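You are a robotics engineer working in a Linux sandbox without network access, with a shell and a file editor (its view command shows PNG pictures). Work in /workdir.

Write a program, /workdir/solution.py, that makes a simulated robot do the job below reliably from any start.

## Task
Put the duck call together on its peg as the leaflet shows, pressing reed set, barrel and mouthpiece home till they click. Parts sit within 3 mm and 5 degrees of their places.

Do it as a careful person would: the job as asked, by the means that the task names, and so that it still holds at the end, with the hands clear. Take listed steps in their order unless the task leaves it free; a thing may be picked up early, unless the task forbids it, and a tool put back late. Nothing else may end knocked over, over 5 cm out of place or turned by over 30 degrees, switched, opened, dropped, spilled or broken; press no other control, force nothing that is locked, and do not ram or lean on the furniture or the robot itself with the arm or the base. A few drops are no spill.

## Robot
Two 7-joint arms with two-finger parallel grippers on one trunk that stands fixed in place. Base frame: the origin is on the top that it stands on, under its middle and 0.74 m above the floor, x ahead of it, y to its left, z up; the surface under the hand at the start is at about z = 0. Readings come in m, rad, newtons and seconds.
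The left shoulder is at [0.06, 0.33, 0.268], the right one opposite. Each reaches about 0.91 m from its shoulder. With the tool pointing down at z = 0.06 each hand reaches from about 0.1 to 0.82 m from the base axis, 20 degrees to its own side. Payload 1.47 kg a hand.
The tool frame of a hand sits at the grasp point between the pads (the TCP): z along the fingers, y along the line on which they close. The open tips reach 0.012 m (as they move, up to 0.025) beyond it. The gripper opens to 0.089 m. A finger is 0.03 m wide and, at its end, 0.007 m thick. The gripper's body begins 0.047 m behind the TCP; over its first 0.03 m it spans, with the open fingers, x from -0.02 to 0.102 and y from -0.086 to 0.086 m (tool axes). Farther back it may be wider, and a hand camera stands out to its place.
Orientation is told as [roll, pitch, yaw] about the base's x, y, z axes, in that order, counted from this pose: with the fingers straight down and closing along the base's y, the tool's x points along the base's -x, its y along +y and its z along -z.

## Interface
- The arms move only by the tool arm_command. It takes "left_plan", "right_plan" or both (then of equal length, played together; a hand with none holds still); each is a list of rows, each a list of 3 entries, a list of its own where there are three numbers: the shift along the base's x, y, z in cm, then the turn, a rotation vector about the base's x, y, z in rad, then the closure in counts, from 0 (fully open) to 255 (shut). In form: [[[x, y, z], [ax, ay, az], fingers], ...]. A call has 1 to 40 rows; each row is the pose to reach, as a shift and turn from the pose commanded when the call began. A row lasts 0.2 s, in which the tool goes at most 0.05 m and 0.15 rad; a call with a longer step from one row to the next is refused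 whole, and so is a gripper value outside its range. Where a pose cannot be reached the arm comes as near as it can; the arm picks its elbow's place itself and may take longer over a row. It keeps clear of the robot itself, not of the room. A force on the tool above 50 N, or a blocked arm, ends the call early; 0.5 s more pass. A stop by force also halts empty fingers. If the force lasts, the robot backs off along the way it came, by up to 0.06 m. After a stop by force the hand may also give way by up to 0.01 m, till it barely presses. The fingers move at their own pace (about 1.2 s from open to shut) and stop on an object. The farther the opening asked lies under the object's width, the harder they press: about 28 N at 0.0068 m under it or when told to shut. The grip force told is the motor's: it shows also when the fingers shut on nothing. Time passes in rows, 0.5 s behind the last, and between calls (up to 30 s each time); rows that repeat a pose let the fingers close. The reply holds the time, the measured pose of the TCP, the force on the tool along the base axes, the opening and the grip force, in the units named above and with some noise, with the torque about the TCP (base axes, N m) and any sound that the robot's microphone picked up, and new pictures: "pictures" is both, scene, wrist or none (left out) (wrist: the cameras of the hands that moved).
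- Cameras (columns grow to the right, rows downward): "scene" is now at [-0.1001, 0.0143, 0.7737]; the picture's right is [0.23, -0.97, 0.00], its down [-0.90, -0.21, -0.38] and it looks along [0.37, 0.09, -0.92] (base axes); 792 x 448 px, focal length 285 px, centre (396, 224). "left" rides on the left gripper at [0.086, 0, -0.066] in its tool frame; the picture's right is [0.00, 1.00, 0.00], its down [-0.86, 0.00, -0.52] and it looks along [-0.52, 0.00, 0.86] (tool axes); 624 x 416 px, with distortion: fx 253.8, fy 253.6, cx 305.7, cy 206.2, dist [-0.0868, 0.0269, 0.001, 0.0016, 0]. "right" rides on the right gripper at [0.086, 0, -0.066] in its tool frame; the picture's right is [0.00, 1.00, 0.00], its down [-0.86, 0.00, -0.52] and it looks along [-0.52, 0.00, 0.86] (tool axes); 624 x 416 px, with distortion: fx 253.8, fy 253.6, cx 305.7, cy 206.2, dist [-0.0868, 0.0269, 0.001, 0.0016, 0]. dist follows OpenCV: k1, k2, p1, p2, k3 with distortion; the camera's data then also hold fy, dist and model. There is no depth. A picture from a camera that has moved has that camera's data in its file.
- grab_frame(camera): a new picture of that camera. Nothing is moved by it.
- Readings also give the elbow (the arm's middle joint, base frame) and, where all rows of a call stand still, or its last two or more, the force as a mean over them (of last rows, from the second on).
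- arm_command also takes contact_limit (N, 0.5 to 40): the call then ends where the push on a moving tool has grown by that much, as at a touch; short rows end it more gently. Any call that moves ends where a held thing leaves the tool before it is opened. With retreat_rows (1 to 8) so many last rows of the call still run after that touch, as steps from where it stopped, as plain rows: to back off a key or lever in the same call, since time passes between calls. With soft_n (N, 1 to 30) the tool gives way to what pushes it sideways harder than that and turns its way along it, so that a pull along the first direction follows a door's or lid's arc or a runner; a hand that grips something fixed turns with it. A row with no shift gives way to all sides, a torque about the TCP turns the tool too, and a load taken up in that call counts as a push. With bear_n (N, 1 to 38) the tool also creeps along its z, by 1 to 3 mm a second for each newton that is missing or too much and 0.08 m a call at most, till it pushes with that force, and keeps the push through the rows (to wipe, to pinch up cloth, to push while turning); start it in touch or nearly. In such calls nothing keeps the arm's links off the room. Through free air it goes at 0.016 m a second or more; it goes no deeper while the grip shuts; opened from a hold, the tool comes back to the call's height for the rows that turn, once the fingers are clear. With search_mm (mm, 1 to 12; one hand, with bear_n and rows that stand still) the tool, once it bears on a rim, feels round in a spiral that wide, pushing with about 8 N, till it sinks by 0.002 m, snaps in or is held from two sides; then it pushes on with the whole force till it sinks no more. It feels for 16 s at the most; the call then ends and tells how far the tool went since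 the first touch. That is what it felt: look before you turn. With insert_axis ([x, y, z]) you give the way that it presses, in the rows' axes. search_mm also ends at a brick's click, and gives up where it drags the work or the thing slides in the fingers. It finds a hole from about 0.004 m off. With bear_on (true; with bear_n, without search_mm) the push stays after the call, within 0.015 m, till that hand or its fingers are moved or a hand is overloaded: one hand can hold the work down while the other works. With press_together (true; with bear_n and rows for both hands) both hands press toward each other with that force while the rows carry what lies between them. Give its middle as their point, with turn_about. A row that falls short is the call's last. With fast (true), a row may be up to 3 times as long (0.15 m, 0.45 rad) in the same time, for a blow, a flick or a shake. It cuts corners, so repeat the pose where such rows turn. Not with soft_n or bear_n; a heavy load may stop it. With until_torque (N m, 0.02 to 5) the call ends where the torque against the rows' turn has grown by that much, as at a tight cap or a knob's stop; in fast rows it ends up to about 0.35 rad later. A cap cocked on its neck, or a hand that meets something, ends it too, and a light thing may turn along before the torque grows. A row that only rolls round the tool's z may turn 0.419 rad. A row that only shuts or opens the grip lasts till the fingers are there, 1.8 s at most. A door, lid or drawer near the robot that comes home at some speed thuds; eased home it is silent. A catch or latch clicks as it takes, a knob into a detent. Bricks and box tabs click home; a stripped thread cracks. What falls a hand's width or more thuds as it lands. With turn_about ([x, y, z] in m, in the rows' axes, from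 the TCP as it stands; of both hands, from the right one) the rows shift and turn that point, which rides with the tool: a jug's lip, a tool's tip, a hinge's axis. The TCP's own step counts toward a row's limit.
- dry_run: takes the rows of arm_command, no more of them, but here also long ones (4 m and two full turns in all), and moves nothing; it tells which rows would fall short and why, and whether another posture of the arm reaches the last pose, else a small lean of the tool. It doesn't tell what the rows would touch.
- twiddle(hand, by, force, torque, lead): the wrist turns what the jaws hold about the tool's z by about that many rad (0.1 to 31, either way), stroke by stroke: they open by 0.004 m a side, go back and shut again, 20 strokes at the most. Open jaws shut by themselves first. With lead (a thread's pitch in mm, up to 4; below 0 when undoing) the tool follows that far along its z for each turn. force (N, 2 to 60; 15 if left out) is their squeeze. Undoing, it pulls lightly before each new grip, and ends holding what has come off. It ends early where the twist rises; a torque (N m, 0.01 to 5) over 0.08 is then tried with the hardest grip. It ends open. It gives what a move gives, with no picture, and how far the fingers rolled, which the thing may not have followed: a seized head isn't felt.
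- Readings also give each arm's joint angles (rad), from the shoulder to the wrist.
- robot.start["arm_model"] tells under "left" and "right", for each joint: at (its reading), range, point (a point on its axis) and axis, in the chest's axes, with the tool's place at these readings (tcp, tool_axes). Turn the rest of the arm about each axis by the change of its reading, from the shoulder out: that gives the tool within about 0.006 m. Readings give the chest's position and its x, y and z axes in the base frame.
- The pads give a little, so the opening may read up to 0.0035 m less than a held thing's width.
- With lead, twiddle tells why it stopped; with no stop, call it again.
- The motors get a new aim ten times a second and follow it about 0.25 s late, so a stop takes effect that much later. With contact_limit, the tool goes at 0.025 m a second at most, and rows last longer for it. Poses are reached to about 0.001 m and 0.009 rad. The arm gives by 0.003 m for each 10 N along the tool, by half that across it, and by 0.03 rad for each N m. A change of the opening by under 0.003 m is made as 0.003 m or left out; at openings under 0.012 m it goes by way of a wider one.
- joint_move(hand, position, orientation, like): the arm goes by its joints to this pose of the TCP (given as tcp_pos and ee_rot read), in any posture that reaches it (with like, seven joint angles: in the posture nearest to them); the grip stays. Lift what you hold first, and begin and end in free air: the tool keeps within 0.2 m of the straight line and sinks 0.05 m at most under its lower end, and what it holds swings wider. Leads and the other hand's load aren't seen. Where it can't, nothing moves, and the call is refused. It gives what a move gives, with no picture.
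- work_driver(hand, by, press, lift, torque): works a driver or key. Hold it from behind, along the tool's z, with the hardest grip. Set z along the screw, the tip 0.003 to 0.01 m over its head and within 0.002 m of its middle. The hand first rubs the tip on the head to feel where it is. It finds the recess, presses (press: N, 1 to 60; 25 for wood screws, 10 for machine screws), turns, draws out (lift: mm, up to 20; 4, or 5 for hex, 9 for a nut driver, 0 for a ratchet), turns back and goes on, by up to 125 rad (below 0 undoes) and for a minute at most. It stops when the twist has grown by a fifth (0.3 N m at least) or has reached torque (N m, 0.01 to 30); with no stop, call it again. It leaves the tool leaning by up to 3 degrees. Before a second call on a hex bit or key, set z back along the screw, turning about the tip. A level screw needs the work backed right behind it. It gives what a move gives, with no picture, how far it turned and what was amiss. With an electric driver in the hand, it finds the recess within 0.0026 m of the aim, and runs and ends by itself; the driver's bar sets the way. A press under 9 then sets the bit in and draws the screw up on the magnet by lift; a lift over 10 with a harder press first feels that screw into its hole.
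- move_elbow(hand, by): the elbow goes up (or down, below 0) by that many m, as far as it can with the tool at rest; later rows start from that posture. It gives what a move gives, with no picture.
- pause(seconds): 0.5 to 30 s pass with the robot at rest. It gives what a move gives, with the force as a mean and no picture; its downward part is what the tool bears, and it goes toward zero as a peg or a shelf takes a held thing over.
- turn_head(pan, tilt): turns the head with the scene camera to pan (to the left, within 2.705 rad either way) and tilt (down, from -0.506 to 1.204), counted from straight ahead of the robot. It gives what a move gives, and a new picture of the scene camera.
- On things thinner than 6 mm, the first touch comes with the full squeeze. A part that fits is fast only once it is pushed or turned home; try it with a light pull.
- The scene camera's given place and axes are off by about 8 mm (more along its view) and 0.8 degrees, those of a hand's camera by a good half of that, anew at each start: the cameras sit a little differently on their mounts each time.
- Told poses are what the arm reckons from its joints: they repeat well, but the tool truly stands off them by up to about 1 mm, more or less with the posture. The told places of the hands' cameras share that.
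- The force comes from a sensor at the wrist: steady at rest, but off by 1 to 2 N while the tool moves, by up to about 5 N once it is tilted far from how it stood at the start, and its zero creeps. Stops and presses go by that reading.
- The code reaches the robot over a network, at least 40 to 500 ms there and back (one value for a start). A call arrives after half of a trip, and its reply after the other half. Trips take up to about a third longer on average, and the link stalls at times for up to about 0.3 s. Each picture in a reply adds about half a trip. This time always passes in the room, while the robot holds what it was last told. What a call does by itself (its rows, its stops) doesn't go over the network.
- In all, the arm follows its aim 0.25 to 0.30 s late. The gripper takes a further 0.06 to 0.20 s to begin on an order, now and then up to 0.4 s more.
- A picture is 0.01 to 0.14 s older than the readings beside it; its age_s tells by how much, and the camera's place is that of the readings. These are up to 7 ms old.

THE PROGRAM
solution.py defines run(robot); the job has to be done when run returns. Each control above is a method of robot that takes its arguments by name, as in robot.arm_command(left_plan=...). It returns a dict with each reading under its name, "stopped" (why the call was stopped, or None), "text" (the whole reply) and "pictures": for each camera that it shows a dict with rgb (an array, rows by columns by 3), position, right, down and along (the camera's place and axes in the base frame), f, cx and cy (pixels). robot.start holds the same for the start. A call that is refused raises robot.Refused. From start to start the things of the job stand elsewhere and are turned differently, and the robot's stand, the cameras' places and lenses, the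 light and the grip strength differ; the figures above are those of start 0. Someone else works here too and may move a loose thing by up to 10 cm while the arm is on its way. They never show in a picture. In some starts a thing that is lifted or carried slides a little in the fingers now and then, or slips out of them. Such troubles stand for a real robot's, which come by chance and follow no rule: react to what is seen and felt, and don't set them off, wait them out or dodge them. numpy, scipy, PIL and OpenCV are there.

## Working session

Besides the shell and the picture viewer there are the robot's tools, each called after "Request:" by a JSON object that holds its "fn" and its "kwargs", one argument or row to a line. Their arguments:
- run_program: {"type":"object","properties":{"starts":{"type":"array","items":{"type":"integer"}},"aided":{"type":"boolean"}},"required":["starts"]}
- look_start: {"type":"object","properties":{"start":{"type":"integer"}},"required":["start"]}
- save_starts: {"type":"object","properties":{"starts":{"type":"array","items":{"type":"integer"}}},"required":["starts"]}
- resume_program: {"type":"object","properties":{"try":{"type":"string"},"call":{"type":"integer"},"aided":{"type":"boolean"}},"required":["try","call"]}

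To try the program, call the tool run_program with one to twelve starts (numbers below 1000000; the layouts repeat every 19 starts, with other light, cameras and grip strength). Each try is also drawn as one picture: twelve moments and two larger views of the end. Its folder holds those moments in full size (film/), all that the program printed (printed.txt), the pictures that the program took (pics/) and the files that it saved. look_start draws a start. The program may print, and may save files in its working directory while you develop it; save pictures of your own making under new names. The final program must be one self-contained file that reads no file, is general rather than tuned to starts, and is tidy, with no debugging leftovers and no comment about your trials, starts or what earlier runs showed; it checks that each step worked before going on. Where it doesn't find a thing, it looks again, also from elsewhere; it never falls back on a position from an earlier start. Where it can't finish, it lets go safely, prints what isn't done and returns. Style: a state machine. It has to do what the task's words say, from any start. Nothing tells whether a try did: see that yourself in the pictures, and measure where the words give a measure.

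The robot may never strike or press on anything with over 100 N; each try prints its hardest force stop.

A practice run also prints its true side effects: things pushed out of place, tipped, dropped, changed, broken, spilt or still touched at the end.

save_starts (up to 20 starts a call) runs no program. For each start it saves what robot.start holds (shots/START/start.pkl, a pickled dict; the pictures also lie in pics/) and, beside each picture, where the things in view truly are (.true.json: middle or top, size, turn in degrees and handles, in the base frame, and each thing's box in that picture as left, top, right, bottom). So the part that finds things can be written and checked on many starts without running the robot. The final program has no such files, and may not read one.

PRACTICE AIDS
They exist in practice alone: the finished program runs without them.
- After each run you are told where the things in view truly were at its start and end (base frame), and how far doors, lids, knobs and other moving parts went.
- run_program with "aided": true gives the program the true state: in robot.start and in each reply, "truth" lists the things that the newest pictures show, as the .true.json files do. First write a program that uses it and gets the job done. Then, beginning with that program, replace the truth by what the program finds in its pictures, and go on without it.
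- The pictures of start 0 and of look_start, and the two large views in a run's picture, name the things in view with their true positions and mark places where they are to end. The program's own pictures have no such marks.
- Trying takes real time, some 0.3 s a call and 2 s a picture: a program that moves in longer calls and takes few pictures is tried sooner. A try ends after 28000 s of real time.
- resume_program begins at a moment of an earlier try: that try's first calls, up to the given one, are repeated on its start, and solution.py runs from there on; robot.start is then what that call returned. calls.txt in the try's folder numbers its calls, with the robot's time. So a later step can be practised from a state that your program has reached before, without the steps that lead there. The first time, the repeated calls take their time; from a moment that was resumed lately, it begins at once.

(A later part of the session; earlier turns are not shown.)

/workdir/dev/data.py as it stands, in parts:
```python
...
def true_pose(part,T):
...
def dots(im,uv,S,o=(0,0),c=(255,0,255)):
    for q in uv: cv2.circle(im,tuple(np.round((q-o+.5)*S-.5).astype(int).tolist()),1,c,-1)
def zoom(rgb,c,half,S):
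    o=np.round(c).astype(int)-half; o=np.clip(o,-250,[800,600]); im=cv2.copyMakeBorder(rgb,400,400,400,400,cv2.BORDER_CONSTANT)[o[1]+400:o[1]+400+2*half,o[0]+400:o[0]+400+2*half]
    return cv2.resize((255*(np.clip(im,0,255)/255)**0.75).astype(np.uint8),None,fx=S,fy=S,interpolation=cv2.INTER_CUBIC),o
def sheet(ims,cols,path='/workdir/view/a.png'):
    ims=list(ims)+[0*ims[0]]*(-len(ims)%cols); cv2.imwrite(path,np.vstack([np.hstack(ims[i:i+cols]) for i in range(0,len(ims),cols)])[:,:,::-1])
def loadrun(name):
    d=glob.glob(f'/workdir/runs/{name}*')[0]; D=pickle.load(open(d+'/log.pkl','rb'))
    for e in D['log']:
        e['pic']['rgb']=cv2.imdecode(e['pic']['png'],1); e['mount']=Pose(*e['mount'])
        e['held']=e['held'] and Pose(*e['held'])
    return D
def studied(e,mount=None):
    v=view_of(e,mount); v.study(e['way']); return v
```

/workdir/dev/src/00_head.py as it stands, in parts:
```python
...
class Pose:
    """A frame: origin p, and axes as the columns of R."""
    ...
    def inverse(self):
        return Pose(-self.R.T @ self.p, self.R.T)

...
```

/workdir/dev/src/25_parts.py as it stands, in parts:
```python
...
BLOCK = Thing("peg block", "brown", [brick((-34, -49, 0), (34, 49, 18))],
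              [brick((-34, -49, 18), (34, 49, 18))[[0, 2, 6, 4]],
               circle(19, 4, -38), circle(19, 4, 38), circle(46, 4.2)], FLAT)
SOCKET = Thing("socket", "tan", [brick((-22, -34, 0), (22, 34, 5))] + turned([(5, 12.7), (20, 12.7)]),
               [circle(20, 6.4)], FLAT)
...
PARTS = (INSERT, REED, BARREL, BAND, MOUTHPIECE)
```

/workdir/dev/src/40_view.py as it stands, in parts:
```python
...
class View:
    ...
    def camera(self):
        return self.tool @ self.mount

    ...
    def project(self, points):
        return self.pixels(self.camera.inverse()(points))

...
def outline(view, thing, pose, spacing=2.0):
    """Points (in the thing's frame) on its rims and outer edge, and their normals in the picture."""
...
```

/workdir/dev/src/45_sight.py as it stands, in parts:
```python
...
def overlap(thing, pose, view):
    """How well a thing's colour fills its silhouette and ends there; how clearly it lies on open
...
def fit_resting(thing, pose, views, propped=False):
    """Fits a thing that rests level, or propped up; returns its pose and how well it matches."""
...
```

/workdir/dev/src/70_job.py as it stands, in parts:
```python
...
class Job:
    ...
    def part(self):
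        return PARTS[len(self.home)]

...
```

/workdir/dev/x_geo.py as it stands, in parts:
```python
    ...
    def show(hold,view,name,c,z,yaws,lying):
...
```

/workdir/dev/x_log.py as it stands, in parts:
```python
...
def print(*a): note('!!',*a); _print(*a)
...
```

```bash
cd /workdir && grep -v nudge runs/021_start1/full.txt | cut -c1-260; grep -c nudge runs/021_start1/full.txt
```

```text
[0s cpu0] survey insert left
   pic 0
   pic 1
   pic 2
   pic 3
   pic 4
   pic 5
   update peg  [249.9 -39.7   8.9] z1.0  | sock [309.4  90.5  10. ] z1.0 
   update inse [366.6 -15.6  31.5] z1.0 d[-0.4  0.4 -0.5] 0deg | reed [226.6 200.5   7.8] z-0.0 d[-1.4  0.5 -0.2] 1deg | barr [337.8 207.4  16.2] z0.0 d[-1.2  0.4  0.2] 1deg | band [ 305.3 -170.5    6. ] z1.0 d[-0.7  0.5 -0. ] 0deg | mout [173.9  98.   14. ] z
[55s cpu13] sight_peg insert right
   pic 6
   pic 7
   pic 8
   pic 9
   update peg  [249.4 -40.5   9. ] z1.0  | sock [310.5  90.   10. ] z1.0  | inse [367.6 -15.6  31.5] z1.0 d[ 0.6  0.4 -0.5] 0deg | reed [227.2 201.1   7.8] z-0.0 d[-0.8  1.1 -0.2] 3deg | barr [337.8 207.4  16.2] z0.0 d[-1.2  0.4  0.2] 1deg | band [ 306.4 -171.
[101s cpu14] seek insert left
[101s cpu14] approach insert left
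   pic 10
   update inse [367.6 -15.3  31.5] z1.0 d[ 0.6  0.7 -0.5] 0deg | reed [227.2 201.1   7.8] z-0.0 d[-0.8  1.1 -0.2] 3deg | barr [337.8 207.4  16.2] z0.0 d[-1.2  0.4  0.2] 1deg | band [ 306.4 -171.4    5.9] z1.0 d[ 0.4 -0.4 -0.1] 0deg | mout [175.6  97.5  13.9] z
   grasp (0, 1) wide 51 cost 0.0
[109s cpu16] pick insert left
   pic 11
[126s cpu16] carry insert left
   pic 12 held err d[-0.2 -0.9 -0.1] 0deg w 28.5
[128s cpu16] fit_on insert left
[157s cpu16] check insert left
   pic 13
   on stack [ 0.4  0.3 -2. ] tilt 1.6 yaw 1.1 0.69 d[-0.3 -1.  -2.5] 2deg [([0.25, -0.04, 0.051], -151.0, 0)]
[161s cpu16] seek reed set left
[161s cpu16] approach reed set left
   pic 14
   update reed [227.9 199.8   7.8] z-0.0 d[-0.1 -0.2 -0.2] 1deg | barr [337.8 207.4  16.2] z0.0 d[-1.2  0.4  0.2] 1deg | band [ 306.4 -171.4    5.9] z1.0 d[ 0.4 -0.4 -0.1] 0deg | mout [175.4  98.1  13.9] z1.0 d[ 0.4  0.1 -0.1] 0deg
   grasp (80, 1) wide 38 cost 0.0
[175s cpu18] pick reed set right
   pic 15
[188s cpu18] carry reed set right
   pic 16 held err d[ 0.3  0.2 -0.2] 1deg w 15.5
[196s cpu18] fit_on reed set right
   heard snap
[263s cpu18] check reed set right
   pic 17
   on stack [ 0.7  0.1 -0.5] tilt 0.2 yaw 115.5 0.64 d[ 1.  -0.3 -0.2] 0deg [([0.249, -0.04, 0.096], -154.0, 0)]
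[271s cpu19] align barrel right
   pic 18
   on stack [ 0.7  0.8 -0.5] tilt 0.6 yaw 115.3 0.65 d[ 0.8  0.4 -0.2] 1deg [([0.249, -0.04, 0.096], -154.0, 0)]
[306s cpu19] align barrel right
   pic 19
   on stack [ 0.9 -0.  -1. ] tilt 0.6 yaw -179.3 0.78 d[-0.1 -0.4 -0.7] 1deg [([0.25, -0.04, 0.096], -89.0, 0)]
[311s cpu20] seek barrel right
[311s cpu20] approach barrel right
   pic 20
   update barr [339.  206.9  16.2] z0.0 d[-0.  -0.1  0.2] 1deg | band [ 306.4 -171.4    5.9] z1.0 d[ 0.4 -0.4 -0.1] 0deg | mout [175.4  98.1  13.9] z1.0 d[ 0.4  0.1 -0.1] 0deg
   grasp (75, -1) wide 54 cost 0.0
[321s cpu22] pick barrel right
   pic 21
[334s cpu22] carry barrel right
   heard thud
   STOP joint_move stopped (right hand): the held thing left the tool; the commanded pose is now the measured one
!! carry: a move was stopped: stopped (right hand): the held thing left the tool; the commanded pose is now the measured one
[338s cpu22] recover barrel right
[343s cpu22] seek barrel right
   pic 22
   update barr [268.  177.   16.2] z0.0 d[-2.   1.   0.2] 0deg | band [ 305.4 -170.6    5.9] z1.0 d[-0.6  0.4 -0.1] 0deg | mout [174.4  97.9  13.9] z1.0 d[-0.6 -0.1 -0.1] 0deg
[350s cpu23] approach barrel right
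   pic 23
   update barr [269.4 176.4  16.2] z0.0 d[-0.6  0.4  0.2] 0deg | band [ 305.4 -170.6    5.9] z1.0 d[-0.6  0.4 -0.1] 0deg | mout [174.4  97.9  13.9] z1.0 d[-0.6 -0.1 -0.1] 0deg
   grasp (65, 1) wide 54 cost 0.0
[358s cpu24] pick barrel right
   pic 24
   pic 25
   update barr [269.1 176.3  16.3] z0.0 d[-0.9  0.3  0.3] 0deg | band [ 305.4 -170.6    5.9] z1.0 d[-0.6  0.4 -0.1] 0deg | mout [174.4  97.9  13.9] z1.0 d[-0.6 -0.1 -0.1] 0deg
[372s cpu25] seek barrel right
[372s cpu25] approach barrel right
   pic 26
   update barr [269.3 176.   16.3] z0.0 d[-0.7 -0.   0.3] 0deg | band [ 305.4 -170.6    5.9] z1.0 d[-0.6  0.4 -0.1] 0deg | mout [174.4  97.9  13.9] z1.0 d[-0.6 -0.1 -0.1] 0deg
   grasp (65, 1) wide 54 cost 0.0
[378s cpu27] pick barrel right
   pic 27
   pic 28
   update barr [268.9 176.4  16.4] z0.0 d[-1.1  0.4  0.4] 0deg | band [ 305.4 -170.6    5.9] z1.0 d[-0.6  0.4 -0.1] 0deg | mout [174.4  97.9  13.9] z1.0 d[-0.6 -0.1 -0.1] 0deg
[391s cpu27] seek barrel right
[391s cpu27] approach barrel right
   pic 29
   update barr [268.9 176.2  16.4] z0.0 d[-1.1  0.2  0.4] 0deg | band [ 305.4 -170.6    5.9] z1.0 d[-0.6  0.4 -0.1] 0deg | mout [174.4  97.9  13.9] z1.0 d[-0.6 -0.1 -0.1] 0deg
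   grasp (65, 1) wide 54 cost 0.0
[397s cpu28] pick barrel right
   pic 30
   pic 31
   update barr [268.9 176.3  16.5] z0.0 d[-1.1  0.3  0.5] 0deg | band [ 305.4 -170.6    5.9] z1.0 d[-0.6  0.4 -0.1] 0deg | mout [174.4  97.9  13.9] z1.0 d[-0.6 -0.1 -0.1] 0deg
[410s cpu29] seek barrel right
[410s cpu29] approach barrel right
   pic 32
   update barr [269.  176.4  16.5] z0.0 d[-1.   0.4  0.5] 0deg | band [ 305.4 -170.6    5.9] z1.0 d[-0.6  0.4 -0.1] 0deg | mout [174.4  97.9  13.9] z1.0 d[-0.6 -0.1 -0.1] 0deg
   grasp (65, 1) wide 54 cost 0.0
[416s cpu30] pick barrel right
   pic 33
   pic 34
   update barr [268.9 176.1  16.5] z0.0 d[-1.1  0.1  0.5] 0deg | band [ 305.4 -170.6    5.9] z1.0 d[-0.6  0.4 -0.1] 0deg | mout [174.4  97.9  13.9] z1.0 d[-0.6 -0.1 -0.1] 0deg
[429s cpu30] seek barrel right
[429s cpu30] approach barrel right
   pic 35
   update barr [269.  176.2  16.6] z-0.0 d[-1.   0.2  0.6] 0deg | band [ 305.4 -170.6    5.9] z1.0 d[-0.6  0.4 -0.1] 0deg | mout [174.4  97.9  13.9] z1.0 d[-0.6 -0.1 -0.1] 0deg
   grasp (65, 1) wide 54 cost 0.0
[435s cpu32] pick barrel right
   pic 36
   pic 37
   update barr [269.  176.3  16.6] z-0.0 d[-1.   0.3  0.6] 0deg | band [ 305.4 -170.6    5.9] z1.0 d[-0.6  0.4 -0.1] 0deg | mout [174.4  97.9  13.9] z1.0 d[-0.6 -0.1 -0.1] 0deg
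[446s cpu32] seek barrel right
[446s cpu32] approach barrel right
   pic 38
   update barr [269.4 176.4  16.6] z-0.0 d[-0.6  0.4  0.6] 0deg | band [ 305.4 -170.6    5.9] z1.0 d[-0.6  0.4 -0.1] 0deg | mout [174.4  97.9  13.9] z1.0 d[-0.6 -0.1 -0.1] 0deg
   grasp (65, 1) wide 54 cost 0.0
[452s cpu34] pick barrel right
   pic 39
   pic 40
   update barr [268.9 176.1  16.7] z-0.0 d[-1.1  0.1  0.7] 0deg | band [ 305.4 -170.6    5.9] z1.0 d[-0.6  0.4 -0.1] 0deg | mout [174.4  97.9  13.9] z1.0 d[-0.6 -0.1 -0.1] 0deg
[466s cpu34] seek barrel right
[466s cpu34] approach barrel right
   pic 41
   update barr [268.8 176.2  16.7] z-0.0 d[-1.2  0.2  0.7] 0deg | band [ 305.4 -170.6    5.9] z1.0 d[-0.6  0.4 -0.1] 0deg | mout [174.4  97.9  13.9] z1.0 d[-0.6 -0.1 -0.1] 0deg
   grasp (65, 1) wide 54 cost 0.0
[471s cpu36] pick barrel right
   pic 42
   pic 43
   update barr [268.7 176.   16.7] z-0.0 d[-1.3 -0.   0.7] 0deg | band [ 305.4 -170.6    5.9] z1.0 d[-0.6  0.4 -0.1] 0deg | mout [174.4  97.9  13.9] z1.0 d[-0.6 -0.1 -0.1] 0deg
[485s cpu36] seek barrel right
[485s cpu36] approach barrel right
   pic 44
   update barr [268.7 176.   16.7] z-0.0 d[-1.3  0.   0.7] 0deg | band [ 305.4 -170.6    5.9] z1.0 d[-0.6  0.4 -0.1] 0deg | mout [174.4  97.9  13.9] z1.0 d[-0.6 -0.1 -0.1] 0deg
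   grasp (65, 1) wide 54 cost 0.0
[491s cpu38] pick barrel right
   pic 45
   pic 46
   update barr [268.8 176.1  16.7] z-0.0 d[-1.2  0.1  0.7] 0deg | band [ 305.4 -170.6    5.9] z1.0 d[-0.6  0.4 -0.1] 0deg | mout [174.4  97.9  13.9] z1.0 d[-0.6 -0.1 -0.1] 0deg
[502s cpu38] seek barrel right
[502s cpu38] approach barrel right
   pic 47
   update barr [268.8 176.1  16.8] z-0.0 d[-1.2  0.1  0.8] 0deg | band [ 305.4 -170.6    5.9] z1.0 d[-0.6  0.4 -0.1] 0deg | mout [174.4  97.9  13.9] z1.0 d[-0.6 -0.1 -0.1] 0deg
   grasp (65, 1) wide 54 cost 0.0
[507s cpu40] pick barrel right
   pic 48
   pic 49
   update barr [268.7 175.9  16.8] z0.0 d[-1.3 -0.1  0.8] 0deg | band [ 305.4 -170.6    5.9] z1.0 d[-0.6  0.4 -0.1] 0deg | mout [174.4  97.9  13.9] z1.0 d[-0.6 -0.1 -0.1] 0deg
[518s cpu40] seek barrel right
[518s cpu40] approach barrel right
   pic 50
   update barr [268.5 175.9  16.8] z0.0 d[-1.5 -0.1  0.8] 0deg | band [ 305.4 -170.6    5.9] z1.0 d[-0.6  0.4 -0.1] 0deg | mout [174.4  97.9  13.9] z1.0 d[-0.6 -0.1 -0.1] 0deg
   grasp (65, 1) wide 54 cost 0.0
[524s cpu42] pick barrel right
   pic 51
   pic 52
   update barr [269.1 176.1  16.8] z0.0 d[-0.9  0.1  0.8] 0deg | band [ 305.4 -170.6    5.9] z1.0 d[-0.6  0.4 -0.1] 0deg | mout [174.4  97.9  13.9] z1.0 d[-0.6 -0.1 -0.1] 0deg
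[535s cpu42] seek barrel right
[535s cpu42] approach barrel right
   pic 53
   update barr [268.5 176.2  16.8] z0.0 d[-1.5  0.2  0.8] 0deg | band [ 305.4 -170.6    5.9] z1.0 d[-0.6  0.4 -0.1] 0deg | mout [174.4  97.9  13.9] z1.0 d[-0.6 -0.1 -0.1] 0deg
   grasp (65, 1) wide 54 cost 0.0
[541s cpu44] pick barrel right
   pic 54
   pic 55
   update barr [268.7 175.9  16.8] z0.0 d[-1.3 -0.1  0.8] 0deg | band [ 305.4 -170.6    5.9] z1.0 d[-0.6  0.4 -0.1] 0deg | mout [174.4  97.9  13.9] z1.0 d[-0.6 -0.1 -0.1] 0deg
[554s cpu44] seek barrel right
[554s cpu44] approach barrel right
   pic 56
   update barr [268.2 176.2  16.9] z0.0 d[-1.8  0.2  0.9] 0deg | band [ 305.4 -170.6    5.9] z1.0 d[-0.6  0.4 -0.1] 0deg | mout [174.4  97.9  13.9] z1.0 d[-0.6 -0.1 -0.1] 0deg
   grasp (65, 1) wide 54 cost 0.0
[560s cpu45] pick barrel right
   pic 57
   pic 58
   update barr [268.2 175.8  16.9] z0.0 d[-1.8 -0.2  0.9] 0deg | band [ 305.4 -170.6    5.9] z1.0 d[-0.6  0.4 -0.1] 0deg | mout [174.4  97.9  13.9] z1.0 d[-0.6 -0.1 -0.1] 0deg
[574s cpu46] seek barrel right
[574s cpu46] approach barrel right
   pic 59
   update barr [268.3 175.8  16.9] z0.0 d[-1.7 -0.2  0.9] 0deg | band [ 305.4 -170.6    5.9] z1.0 d[-0.6  0.4 -0.1] 0deg | mout [174.4  97.9  13.9] z1.0 d[-0.6 -0.1 -0.1] 0deg
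   grasp (65, 1) wide 54 cost 0.0
[579s cpu47] pick barrel right
   pic 60
   pic 61
   update barr [268.6 176.   16.9] z0.0 d[-1.4  0.   0.9] 0deg | band [ 305.4 -170.6    5.9] z1.0 d[-0.6  0.4 -0.1] 0deg | mout [174.4  97.9  13.9] z1.0 d[-0.6 -0.1 -0.1] 0deg
[593s cpu48] seek barrel right
[593s cpu48] approach barrel right
   pic 62
   update barr [268.5 176.2  16.9] z0.0 d[-1.5  0.2  0.9] 0deg | band [ 305.4 -170.6    5.9] z1.0 d[-0.6  0.4 -0.1] 0deg | mout [174.4  97.9  13.9] z1.0 d[-0.6 -0.1 -0.1] 0deg
   grasp (65, 1) wide 54 cost 0.0
[599s cpu49] pick barrel right
   pic 63
   pic 64
   update barr [268.4 176.1  17. ] z0.0 d[-1.6  0.1  1. ] 0deg | band [ 305.4 -170.6    5.9] z1.0 d[-0.6  0.4 -0.1] 0deg | mout [174.4  97.9  13.9] z1.0 d[-0.6 -0.1 -0.1] 0deg
[612s cpu49] seek barrel right
[612s cpu49] approach barrel right
   pic 65
   update barr [268.2 176.1  17. ] z0.0 d[-1.8  0.1  1. ] 0deg | band [ 305.4 -170.6    5.9] z1.0 d[-0.6  0.4 -0.1] 0deg | mout [174.4  97.9  13.9] z1.0 d[-0.6 -0.1 -0.1] 0deg
   grasp (65, 1) wide 54 cost 0.0
[618s cpu51] pick barrel right
   pic 66
   pic 67
   update barr [268.1 176.   17. ] z0.0 d[-1.9  0.   1. ] 0deg | band [ 305.4 -170.6    5.9] z1.0 d[-0.6  0.4 -0.1] 0deg | mout [174.4  97.9  13.9] z1.0 d[-0.6 -0.1 -0.1] 0deg
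[631s cpu51] seek barrel right
[631s cpu51] approach barrel right
   pic 68
   update barr [268.2 175.9  17. ] z0.0 d[-1.8 -0.1  1. ] 0deg | band [ 305.4 -170.6    5.9] z1.0 d[-0.6  0.4 -0.1] 0deg | mout [174.4  97.9  13.9] z1.0 d[-0.6 -0.1 -0.1] 0deg
   grasp (65, 1) wide 54 cost 0.0
[637s cpu53] pick barrel right
   pic 69
   pic 70
   update barr [268.3 176.1  17. ] z0.0 d[-1.7  0.1  1. ] 0deg | band [ 305.4 -170.6    5.9] z1.0 d[-0.6  0.4 -0.1] 0deg | mout [174.4  97.9  13.9] z1.0 d[-0.6 -0.1 -0.1] 0deg
[648s cpu53] seek barrel right
[648s cpu53] approach barrel right
   pic 71
   update barr [268.3 176.1  17. ] z0.0 d[-1.7  0.1  1. ] 0deg | band [ 305.4 -170.6    5.9] z1.0 d[-0.6  0.4 -0.1] 0deg | mout [174.4  97.9  13.9] z1.0 d[-0.6 -0.1 -0.1] 0deg
   grasp (65, 1) wide 54 cost 0.0
[654s cpu55] pick barrel right
   pic 72
   pic 73
   update barr [268.3 176.   17. ] z0.0 d[-1.7 -0.   1. ] 0deg | band [ 305.4 -170.6    5.9] z1.0 d[-0.6  0.4 -0.1] 0deg | mout [174.4  97.9  13.9] z1.0 d[-0.6 -0.1 -0.1] 0deg
[667s cpu55] seek barrel right
[667s cpu55] approach barrel right
   pic 74
   update barr [268.2 175.8  17.1] z0.0 d[-1.8 -0.2  1.1] 1deg | band [ 305.4 -170.6    5.9] z1.0 d[-0.6  0.4 -0.1] 0deg | mout [174.4  97.9  13.9] z1.0 d[-0.6 -0.1 -0.1] 0deg
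   grasp (65, 1) wide 54 cost 0.0
[673s cpu57] pick barrel right
   pic 75
   pic 76
   update barr [268.1 176.   17.1] z0.0 d[-1.9  0.   1.1] 0deg | band [ 305.4 -170.6    5.9] z1.0 d[-0.6  0.4 -0.1] 0deg | mout [174.4  97.9  13.9] z1.0 d[-0.6 -0.1 -0.1] 0deg
[686s cpu57] seek barrel right
[686s cpu57] approach barrel right
   pic 77
   update barr [268.1 176.   17.1] z0.0 d[-1.9  0.   1.1] 0deg | band [ 305.4 -170.6    5.9] z1.0 d[-0.6  0.4 -0.1] 0deg | mout [174.4  97.9  13.9] z1.0 d[-0.6 -0.1 -0.1] 0deg
   grasp (65, 1) wide 54 cost 0.0
[692s cpu59] pick barrel right
   pic 78
   pic 79
   update barr [268.1 175.9  17.1] z0.0 d[-1.9 -0.1  1.1] 0deg | band [ 305.4 -170.6    5.9] z1.0 d[-0.6  0.4 -0.1] 0deg | mout [174.4  97.9  13.9] z1.0 d[-0.6 -0.1 -0.1] 0deg
[706s cpu59] seek barrel right
[706s cpu59] approach barrel right
   pic 80
   update barr [267.9 175.8  17.2] z0.0 d[-2.1 -0.2  1.2] 0deg | band [ 305.4 -170.6    5.9] z1.0 d[-0.6  0.4 -0.1] 0deg | mout [174.4  97.9  13.9] z1.0 d[-0.6 -0.1 -0.1] 0deg
   grasp (65, 1) wide 54 cost 0.0
[711s cpu60] pick barrel right
   pic 81
   pic 82
   update barr [268.2 176.   17.2] z0.0 d[-1.8 -0.   1.2] 0deg | band [ 305.4 -170.6    5.9] z1.0 d[-0.6  0.4 -0.1] 0deg | mout [174.4  97.9  13.9] z1.0 d[-0.6 -0.1 -0.1] 0deg
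[725s cpu61] seek barrel right
[725s cpu61] approach barrel right
   pic 83
   update barr [268.2 176.   17.2] z0.0 d[-1.8 -0.   1.2] 0deg | band [ 305.4 -170.6    5.9] z1.0 d[-0.6  0.4 -0.1] 0deg | mout [174.4  97.9  13.9] z1.0 d[-0.6 -0.1 -0.1] 0deg
   grasp (65, 1) wide 54 cost 0.0
[731s cpu62] pick barrel right
   pic 84
   pic 85
   update barr [268.1 175.8  17.2] z0.0 d[-1.9 -0.2  1.2] 0deg | band [ 305.4 -170.6    5.9] z1.0 d[-0.6  0.4 -0.1] 0deg | mout [174.4  97.9  13.9] z1.0 d[-0.6 -0.1 -0.1] 0deg
[744s cpu62] seek barrel right
[744s cpu62] approach barrel right
   pic 86
   update barr [268.1 175.9  17.2] z0.0 d[-1.9 -0.1  1.2] 0deg | band [ 305.4 -170.6    5.9] z1.0 d[-0.6  0.4 -0.1] 0deg | mout [174.4  97.9  13.9] z1.0 d[-0.6 -0.1 -0.1] 0deg
   grasp (65, 1) wide 54 cost 0.0
[750s cpu64] pick barrel right
   pic 87
   pic 88
   update barr [268.1 175.8  17.3] z0.0 d[-1.9 -0.2  1.3] 0deg | band [ 305.4 -170.6    5.9] z1.0 d[-0.6  0.4 -0.1] 0deg | mout [174.4  97.9  13.9] z1.0 d[-0.6 -0.1 -0.1] 0deg
[763s cpu64] seek barrel right
[763s cpu64] approach barrel right
   pic 89
   update barr [268.3 175.9  17.3] z0.0 d[-1.7 -0.1  1.3] 0deg | band [ 305.4 -170.6    5.9] z1.0 d[-0.6  0.4 -0.1] 0deg | mout [174.4  97.9  13.9] z1.0 d[-0.6 -0.1 -0.1] 0deg
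   grasp (65, 1) wide 54 cost 0.0
[769s cpu65] pick barrel right
   pic 90
[781s cpu66] carry barrel right
   pic 91 held err d[0.3 0.3 3. ] 1deg w 33.7
[790s cpu66] fit_on barrel right
   heard snap
[848s cpu66] check barrel right
   pic 92
   on stack [ 0.7 -1.6  3. ] tilt 1.1 yaw 6.4 0.8 d[ 0.4 -1.8  2. ] 2deg [([0.249, -0.04, 0.101], 102.0, 1)]
[855s cpu66] press barrel right
[902s cpu67] check barrel right
   pic 93
   on stack [ 1.1 -0.1  0.5] tilt 0.3 yaw -0.3 0.78 d[ 0.5 -0.5  0.5] 0deg [([0.25, -0.04, 0.1], 103.0, 0)]
[907s cpu67] seek band right
[907s cpu67] approach band right
   pic 94
   update band [ 306.1 -171.4    5.9] z1.0 d[ 0.1 -0.4 -0.1] 0deg | mout [174.4  97.9  13.9] z1.0 d[-0.6 -0.1 -0.1] 0deg
   grasp (0, 1) wide 57 cost 0.0
[924s cpu69] pick band left
   pic 95
[939s cpu69] carry band left
   pic 96 held err d[ 0.3 -0.9  0.4] 0deg w 32.9
[944s cpu70] fit_on band left
[975s cpu70] check band left
   pic 97
   on stack [0.4 0.7 0.6] tilt 0.9 yaw -3.5 0.41 d[-0.3  0.4  0.6] 1deg [([0.25, -0.04, 0.12], 140.0, 0)]
[980s cpu70] seek mouthpiece left
[980s cpu70] approach mouthpiece left
   pic 98
   update mout [175.7  97.8  13.9] z1.0 d[ 0.7 -0.2 -0.1] 0deg
   grasp (0, 1) wide 54 cost 0.0
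[997s cpu72] pick mouthpiece right
   pic 99
[1012s cpu72] carry mouthpiece right
   pic 100 held err d[ 0.5 -0.7  0.2] 0deg w 33.7
[1016s cpu72] fit_on mouthpiece right
   heard snap
[1067s cpu72] check mouthpiece right
   pic 101
   on stack [ 0.7 -0.8  1.1] tilt 1.3 yaw 5.8 0.81 d[ 0.1 -1.   1.1] 1deg [([0.25, -0.04, 0.14], 175.0, 2)]
[1071s cpu72] leave  right
!! The duck call is together.
133
```

View /workdir/runs/021_start1/film.png

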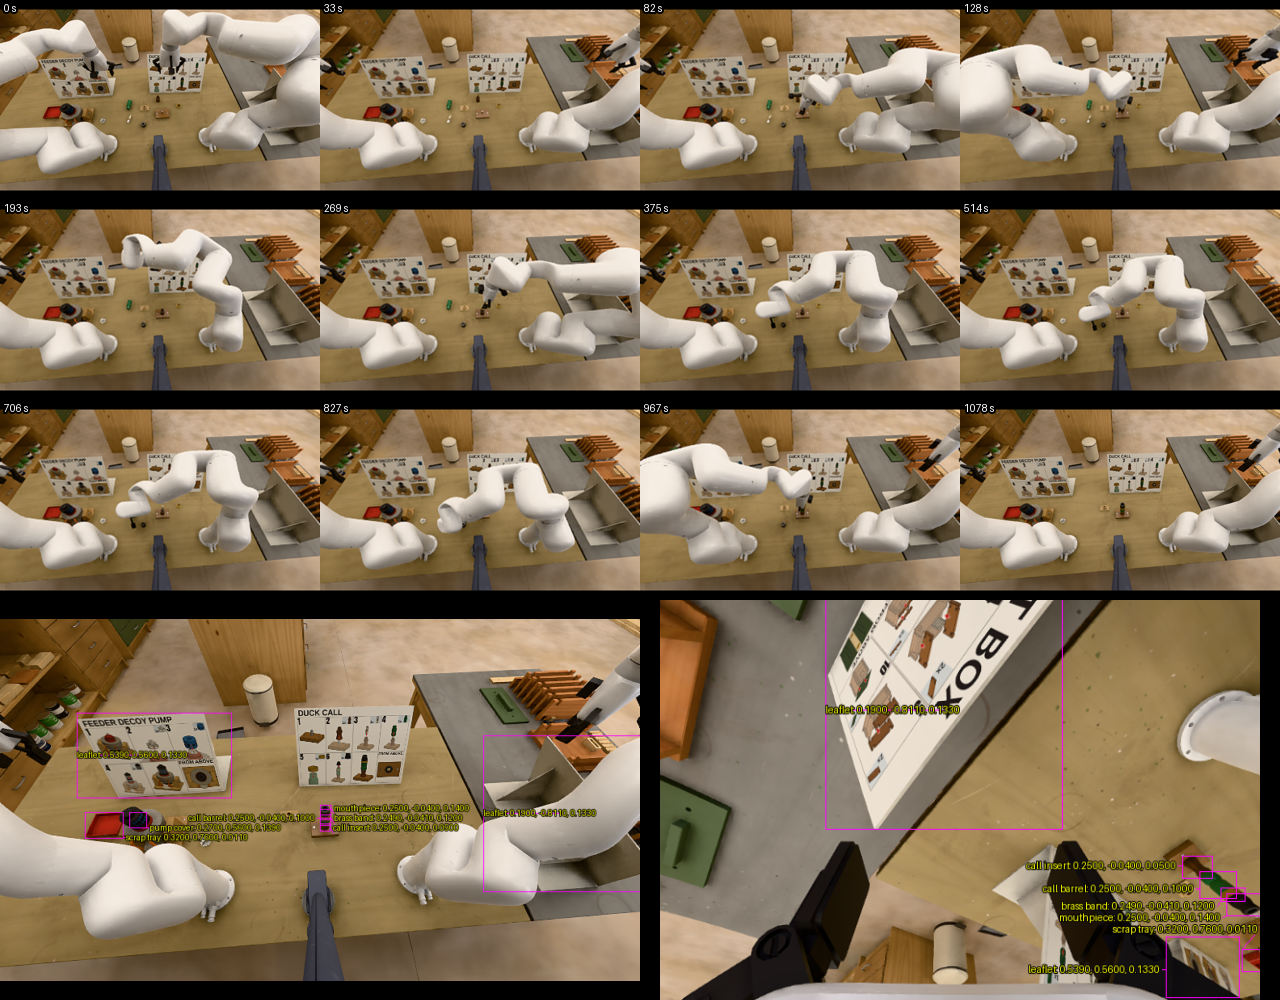

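```bash
cd /workdir/dev && cat > show.py <<'EOF'
# show.py run idx... : pictures with model outlines (magenta = believed, cyan = truth)
from data import *
D=loadrun(sys.argv[1]); L=D['log']; ims=[]
P={p.name:p for p in PARTS+(BLOCK,SOCKET)}
for i in map(int,sys.argv[2:]):
    e=L[i]; v=studied(e); im=(255*(e['pic']['rgb']/255)**0.7).astype(np.uint8)
    B={**{k:Pose(*p) for k,p in {**e['places'],**e['stack']}.items()}}
    if e['held']: B[e['part']]=v.tool@e['held']
    for k,p in B.items():
        if v.camera.inverse()(p.p)[2]>0.02:
            try: dots(im,v.project(p(outline(v,P[k],p,6)[0])),1)
            except Exception as x: pass
    cv2.putText(im,f"{i} {e['tag']} {e['part']} {e['hand']}",(5,15),0,0.5,(255,255,0)); ims.append(im)
sheet(ims,2)
EOF
python3 show.py 021_start1 24 21 12 16 91 100
```

```text
(no output)
```

View /workdir/view/a.png

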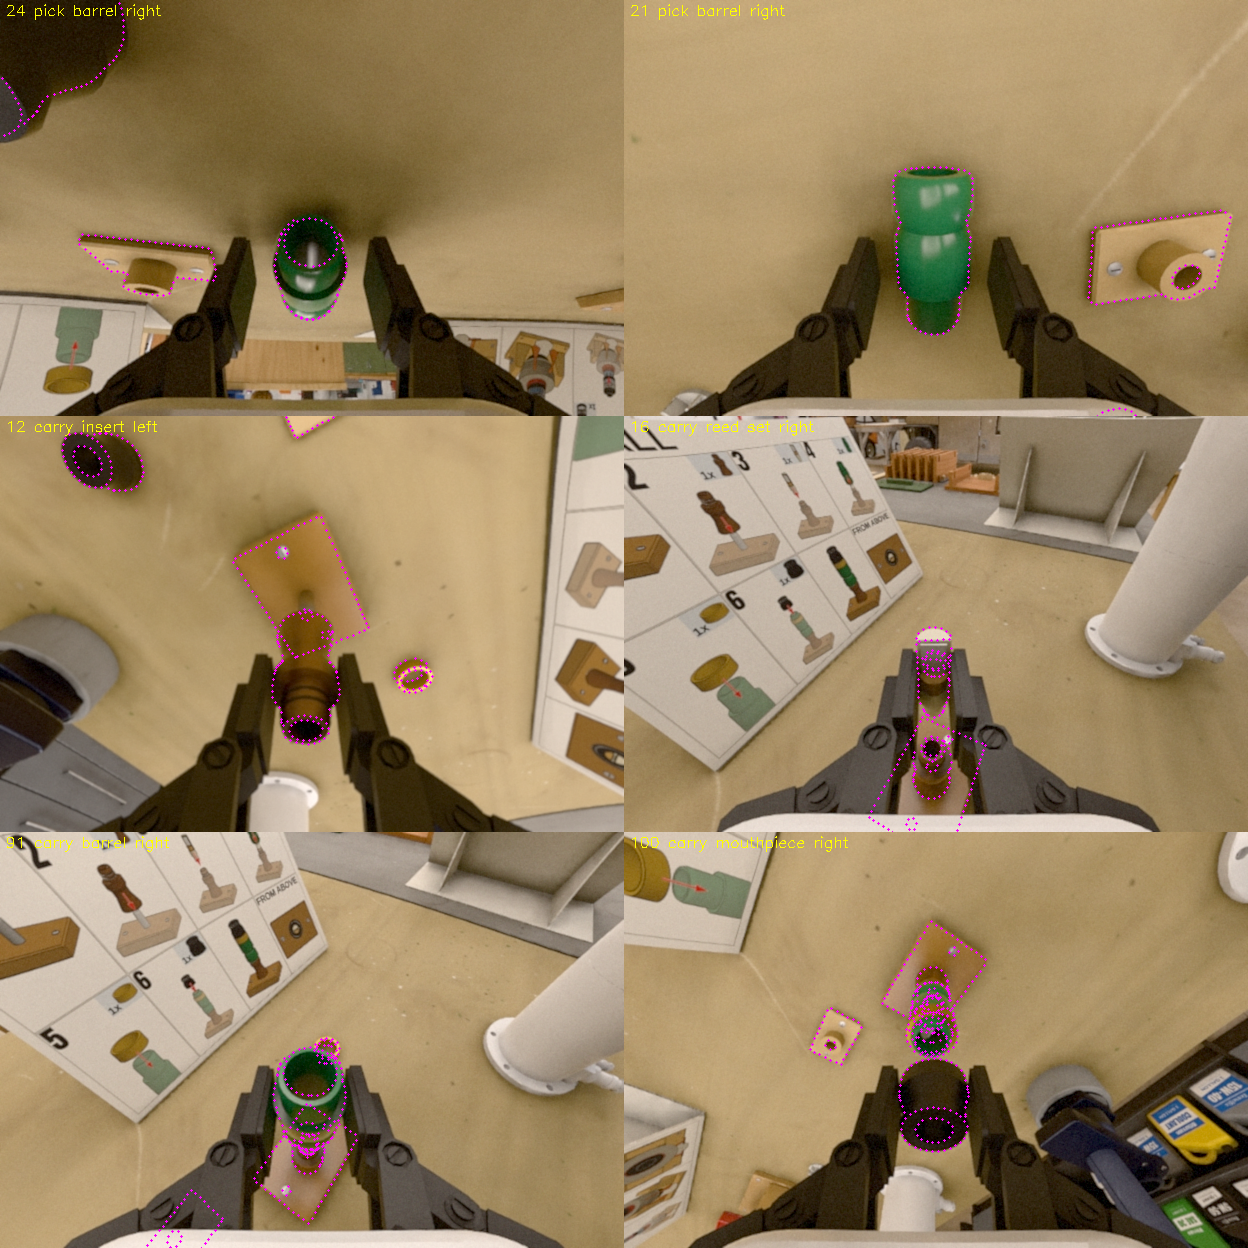

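```bash
cd /workdir/dev && cat > t21.py <<'EOF'
from data import *
D=loadrun('021_start1'); L=D['log']; P={p.name:p for p in PARTS}; ims=[]
for i in (11,15,21,24,27,95,99):
    e=L[i]; v=studied(e); part=P[e['part']]; p=Pose(*e['places'][part.name]); T=true_pose(part,e['truth'])
    q,s=fit_resting(part,p,[v]); print(i,part.name,(p(part.middle)-T((0,0,part.length/2)))*1e3,(q(part.middle)-T((0,0,part.length/2)))*1e3,round(s,2),np.round(overlap(part,q,v),2))
    if i in (21,24):
      for w in (T,q):
        im,o=zoom(v.rgb,v.project(p(part.middle)),100,3); dots(im,v.project(w(outline(v,part,w,4)[0])),3,o); ims.append(im)
sheet(ims,2)
EOF
python3 t21.py
```

```text
11 insert [ 0.579  0.709 -0.53 ] [ 0.222 -0.052 -0.454] 0.69 [0.89 1.   1.  ]
15 reed set [-0.106 -0.175 -0.228] [ 0.386 -0.18  -0.206] 0.51 [0.58 1.   1.  ]
21 barrel [-0.04  -0.102  0.157] [-0.689 -0.05   0.136] 0.85 [0.95 1.   1.  ]
24 barrel [-0.599  0.437  0.234] [-1.051  0.021  0.284] 0.22 [0.8  0.35 1.  ]
27 barrel [-0.716 -0.009  0.315] [-1.444  0.183  0.38 ] 0.24 [0.82 0.38 1.  ]
95 band [ 0.078 -0.364 -0.14 ] [-0.172 -0.981 -0.149] 0.61 [0.69 1.   1.  ]
99 mouthpiece [ 0.676 -0.187 -0.094] [ 0.642 -0.176 -0.141] 0.73 [0.87 1.   1.  ]
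```

```bash
cd /workdir && awk '/fit_on (reed|barrel)/,/check/' runs/021_start1/full.txt | sed 's/nudge//; s/  */ /g' | cut -c1-90 | head -70
```

```text
[196s cpu18] fit_on reed set right
 [0. 0. 0.] at [ 0.3 0.3 16.6] F [-2.3 0.4 -2. ]
 [0. 0. 0.] at [-0.2 0.5 1. ] F [-2.1 0.5 -1.5]
 [ 0. 0. -0.8] at [-0.1 0.5 0.8] F [-2.3 0.4 1. ]
 [ 0. 0. -0.4] at [-0.1 0.5 0.8] F [-2.3 0.3 1. ]
 [ 0. -0. -0.4] at [-0.1 0.5 0.8] F [-2.3 0.3 0.8]
 [ 0. -0. -0.4] at [0.1 0.6 0.7] F [-3.1 0.2 4.1]
 [-0.1 -0. 0.4] at [0.2 0.7 0.7] F [-2.9 0.1 4.1]
 [-0.1 -0. 0.4] at [-0.1 0.3 0.8] F [-2. 0.8 0.9]
 [ 0. 0.1 -0.4] at [-0.1 0.3 0.8] F [-2.2 0.8 1. ]
 [ 0. 0.1 -0.4] at [0.1 0.4 0.7] F [-2.8 0.2 3.9]
 [-0.1 -0. 0.4] at [0.1 0.5 0.7] F [-2.7 0.3 3.9]
 [-0.1 -0. 0.4] at [-0.3 0.5 0.8] F [-1.6 0.5 1.3]
 [ 0.1 0. -0.3] at [-0.4 0.5 0.8] F [-1.6 0.4 1.3]
 [ 0.1 0. -0.3] at [-0.1 0.6 0.7] F [-2.5 0.2 4. ]
 [-0. -0. 0.4] at [-0. 0.6 0.8] F [-2.5 0.3 1.5]
 [-0. -0. -0.2] at [-0. 0.7 0.8] F [-2.4 0.3 1.4]
 [-0. -0. -0.3] at [-0. 0.7 0.8] F [-2.4 0.4 1.4]
 [-0. 0. -0.3] at [0.2 0.8 0.7] F [-2.9 0.3 3.9]
 [-0.1 -0. 0.4] at [0.3 0.8 0.7] F [-2.6 0.2 4.1]
 [-0. -0. 0.4] at [-0.4 0.2 0.8] F [-1.7 1.1 1.2]
 [ 0.1 0.1 -0.3] at [-0.1 0.4 0.7] F [-2.5 0.8 3.9]
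 [-0. 0.1 0.4] at [-0. 0.4 0.8] F [-2.6 0.6 1.6]
 [-0. 0. -0.2] at [-0. 0.4 0.8] F [-2.5 0.7 1.4]
 [-0. 0. -0.3] at [0.1 0.4 0.8] F [-2.5 0.6 1.4]
 [-0. 0. -0.3] at [0.2 0.5 0.7] F [-2.9 0.5 4. ]
 [-0.1 0. 0.4] at [0.2 0.6 0.7] F [-1.8 0.6 2. ]
 [ 0.1 0. -0.1] at [0.1 0.6 0.7] F [-2.8 0.4 3.9]
 [-0.1 0. -0.8] at [0.1 0.7 0.7] F [-2.8 0.4 3.8]
 [-0.1 0. -0.8] at [-0.1 0.8 0.6] F [-2. 0.3 6.6]
 [ 0. -0. -0.8] at [-0. 0.9 0.5] F [-2.3 0.2 9.8]
 [ 0. -0. -0.8] at [-0. 1. 0.5] F [-2.2 0.3 9.7]
 [ 0. -0. -0.8] at [-0.2 0.9 0.7] F [-2.1 1.5 12. ]
 heard snap
 [ 0. 0.1 -0.8] at [-0. 0.9 -0.5] F [-2.7 -0.2 13.5]
 [-0. -0.1 2.8] at [-0.1 0.6 -0.4] F [-1.7 1.3 7.2]
 [0.1 0.1 1.7] at [-0.2 0.7 -0.2] F [-1. 0.7 1.1]
 [0.2 0. 0.6] at [-0. 0.6 -0.2] F [-1.7 0.6 -1.9]
[263s cpu18] check reed set right
[790s cpu66] fit_on barrel right
 [0. 0. 0.] at [-0.1 0. 63.1] F [-2. 0.4 -2.4]
 [0. 0. 0.] at [ 0.1 0. 14.7] F [-2.3 0.6 0.1]
 [-0. 0. -0.5] at [ 0. 0. 14.6] F [-2.3 0.7 -0.2]
 [-0. 0. -0.6] at [ 0. 0.4 14. ] F [-2.5 0.6 0.8]
 [-0.1 0. -0.3] at [ 0. 0.4 14. ] F [-2.4 0.4 0.6]
 [-0.1 0. -0.4] at [-0.1 0.2 13.8] F [-2. 1.2 1. ]
 [ 0. 0.1 -0.3] at [-0.1 0.2 13.8] F [-2. 1.2 0.9]
 [ 0. 0.1 -0.3] at [-0.1 0.4 13.1] F [-2.3 0.2 2.6]
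 [-0. -0. 0.1] at [-0.1 0.4 13.1] F [-2.2 0.1 2.6]
 [-0. -0. 0.1] at [-0.1 0.4 13.1] F [-2.2 0.3 2.4]
 [-0. -0. 0.1] at [-0.1 0.4 13.1] F [-2.2 0.1 2.5]
 [-0. -0. -0.8] at [-0.1 0.3 13.1] F [-2.2 0.2 2.4]
 [-0. -0. -0.8] at [-0.1 0.2 12.8] F [-2.3 1.1 3.6]
 [-0. 0.1 -0.8] at [-0.2 0.5 11.6] F [-2. 0.4 0.8]
 [ 0. 0. -0.8] at [ 0. 0.4 10.2] F [-2.3 0.2 1. ]
 [-0. -0. -0.8] at [0.1 0.6 9.2] F [-2.8 0. 1.8]
 [-0.1 -0.1 -0.8] at [0.1 0.6 9.2] F [-2.6 0.2 1.7]
 [-0.1 -0. -0.8] at [0.1 0.4 8.8] F [-2.4 1.1 3.6]
 [-0.1 0.1 -0.8] at [0. 0.4 8.5] F [-2.6 0. 4.2]
 [-0.1 -0.1 -0.8] at [0. 0.3 8.1] F [-2.5 0.6 6.3]
 [-0.1 0. -0.8] at [-0.3 0.5 7.9] F [-2.6 0.8 7. ]
 [-0.1 0.1 -0.8] at [-0.1 0.7 7.2] F [-3.2 -0.6 8.8]
 [-0.2 -0.1 -0.8] at [-0.4 0.6 7. ] F [-1.5 0.2 9.8]
 [ 0.1 -0. -0.8] at [0.1 0.7 6.7] F [-2.9 -0.1 11.7]
 [-0.1 -0.1 -0.8] at [-0.1 0.7 6.5] F [-2. -0.2 12.7]
 heard snap
 [ 0. -0.1 -0.8] at [0. 0.5 3.1] F [-1.9 0.5 7.8]
 [0. 0. 1.8] at [-0.3 0.1 3.2] F [-0.4 1. 2.1]
 [0.2 0.1 0.8] at [-0.1 0.2 3.2] F [-0.9 0.6 -1.1]
 [0.1 0. 0.2] at [-0.2 0.2 3.2] F [-1.1 0.5 -1.4]
```

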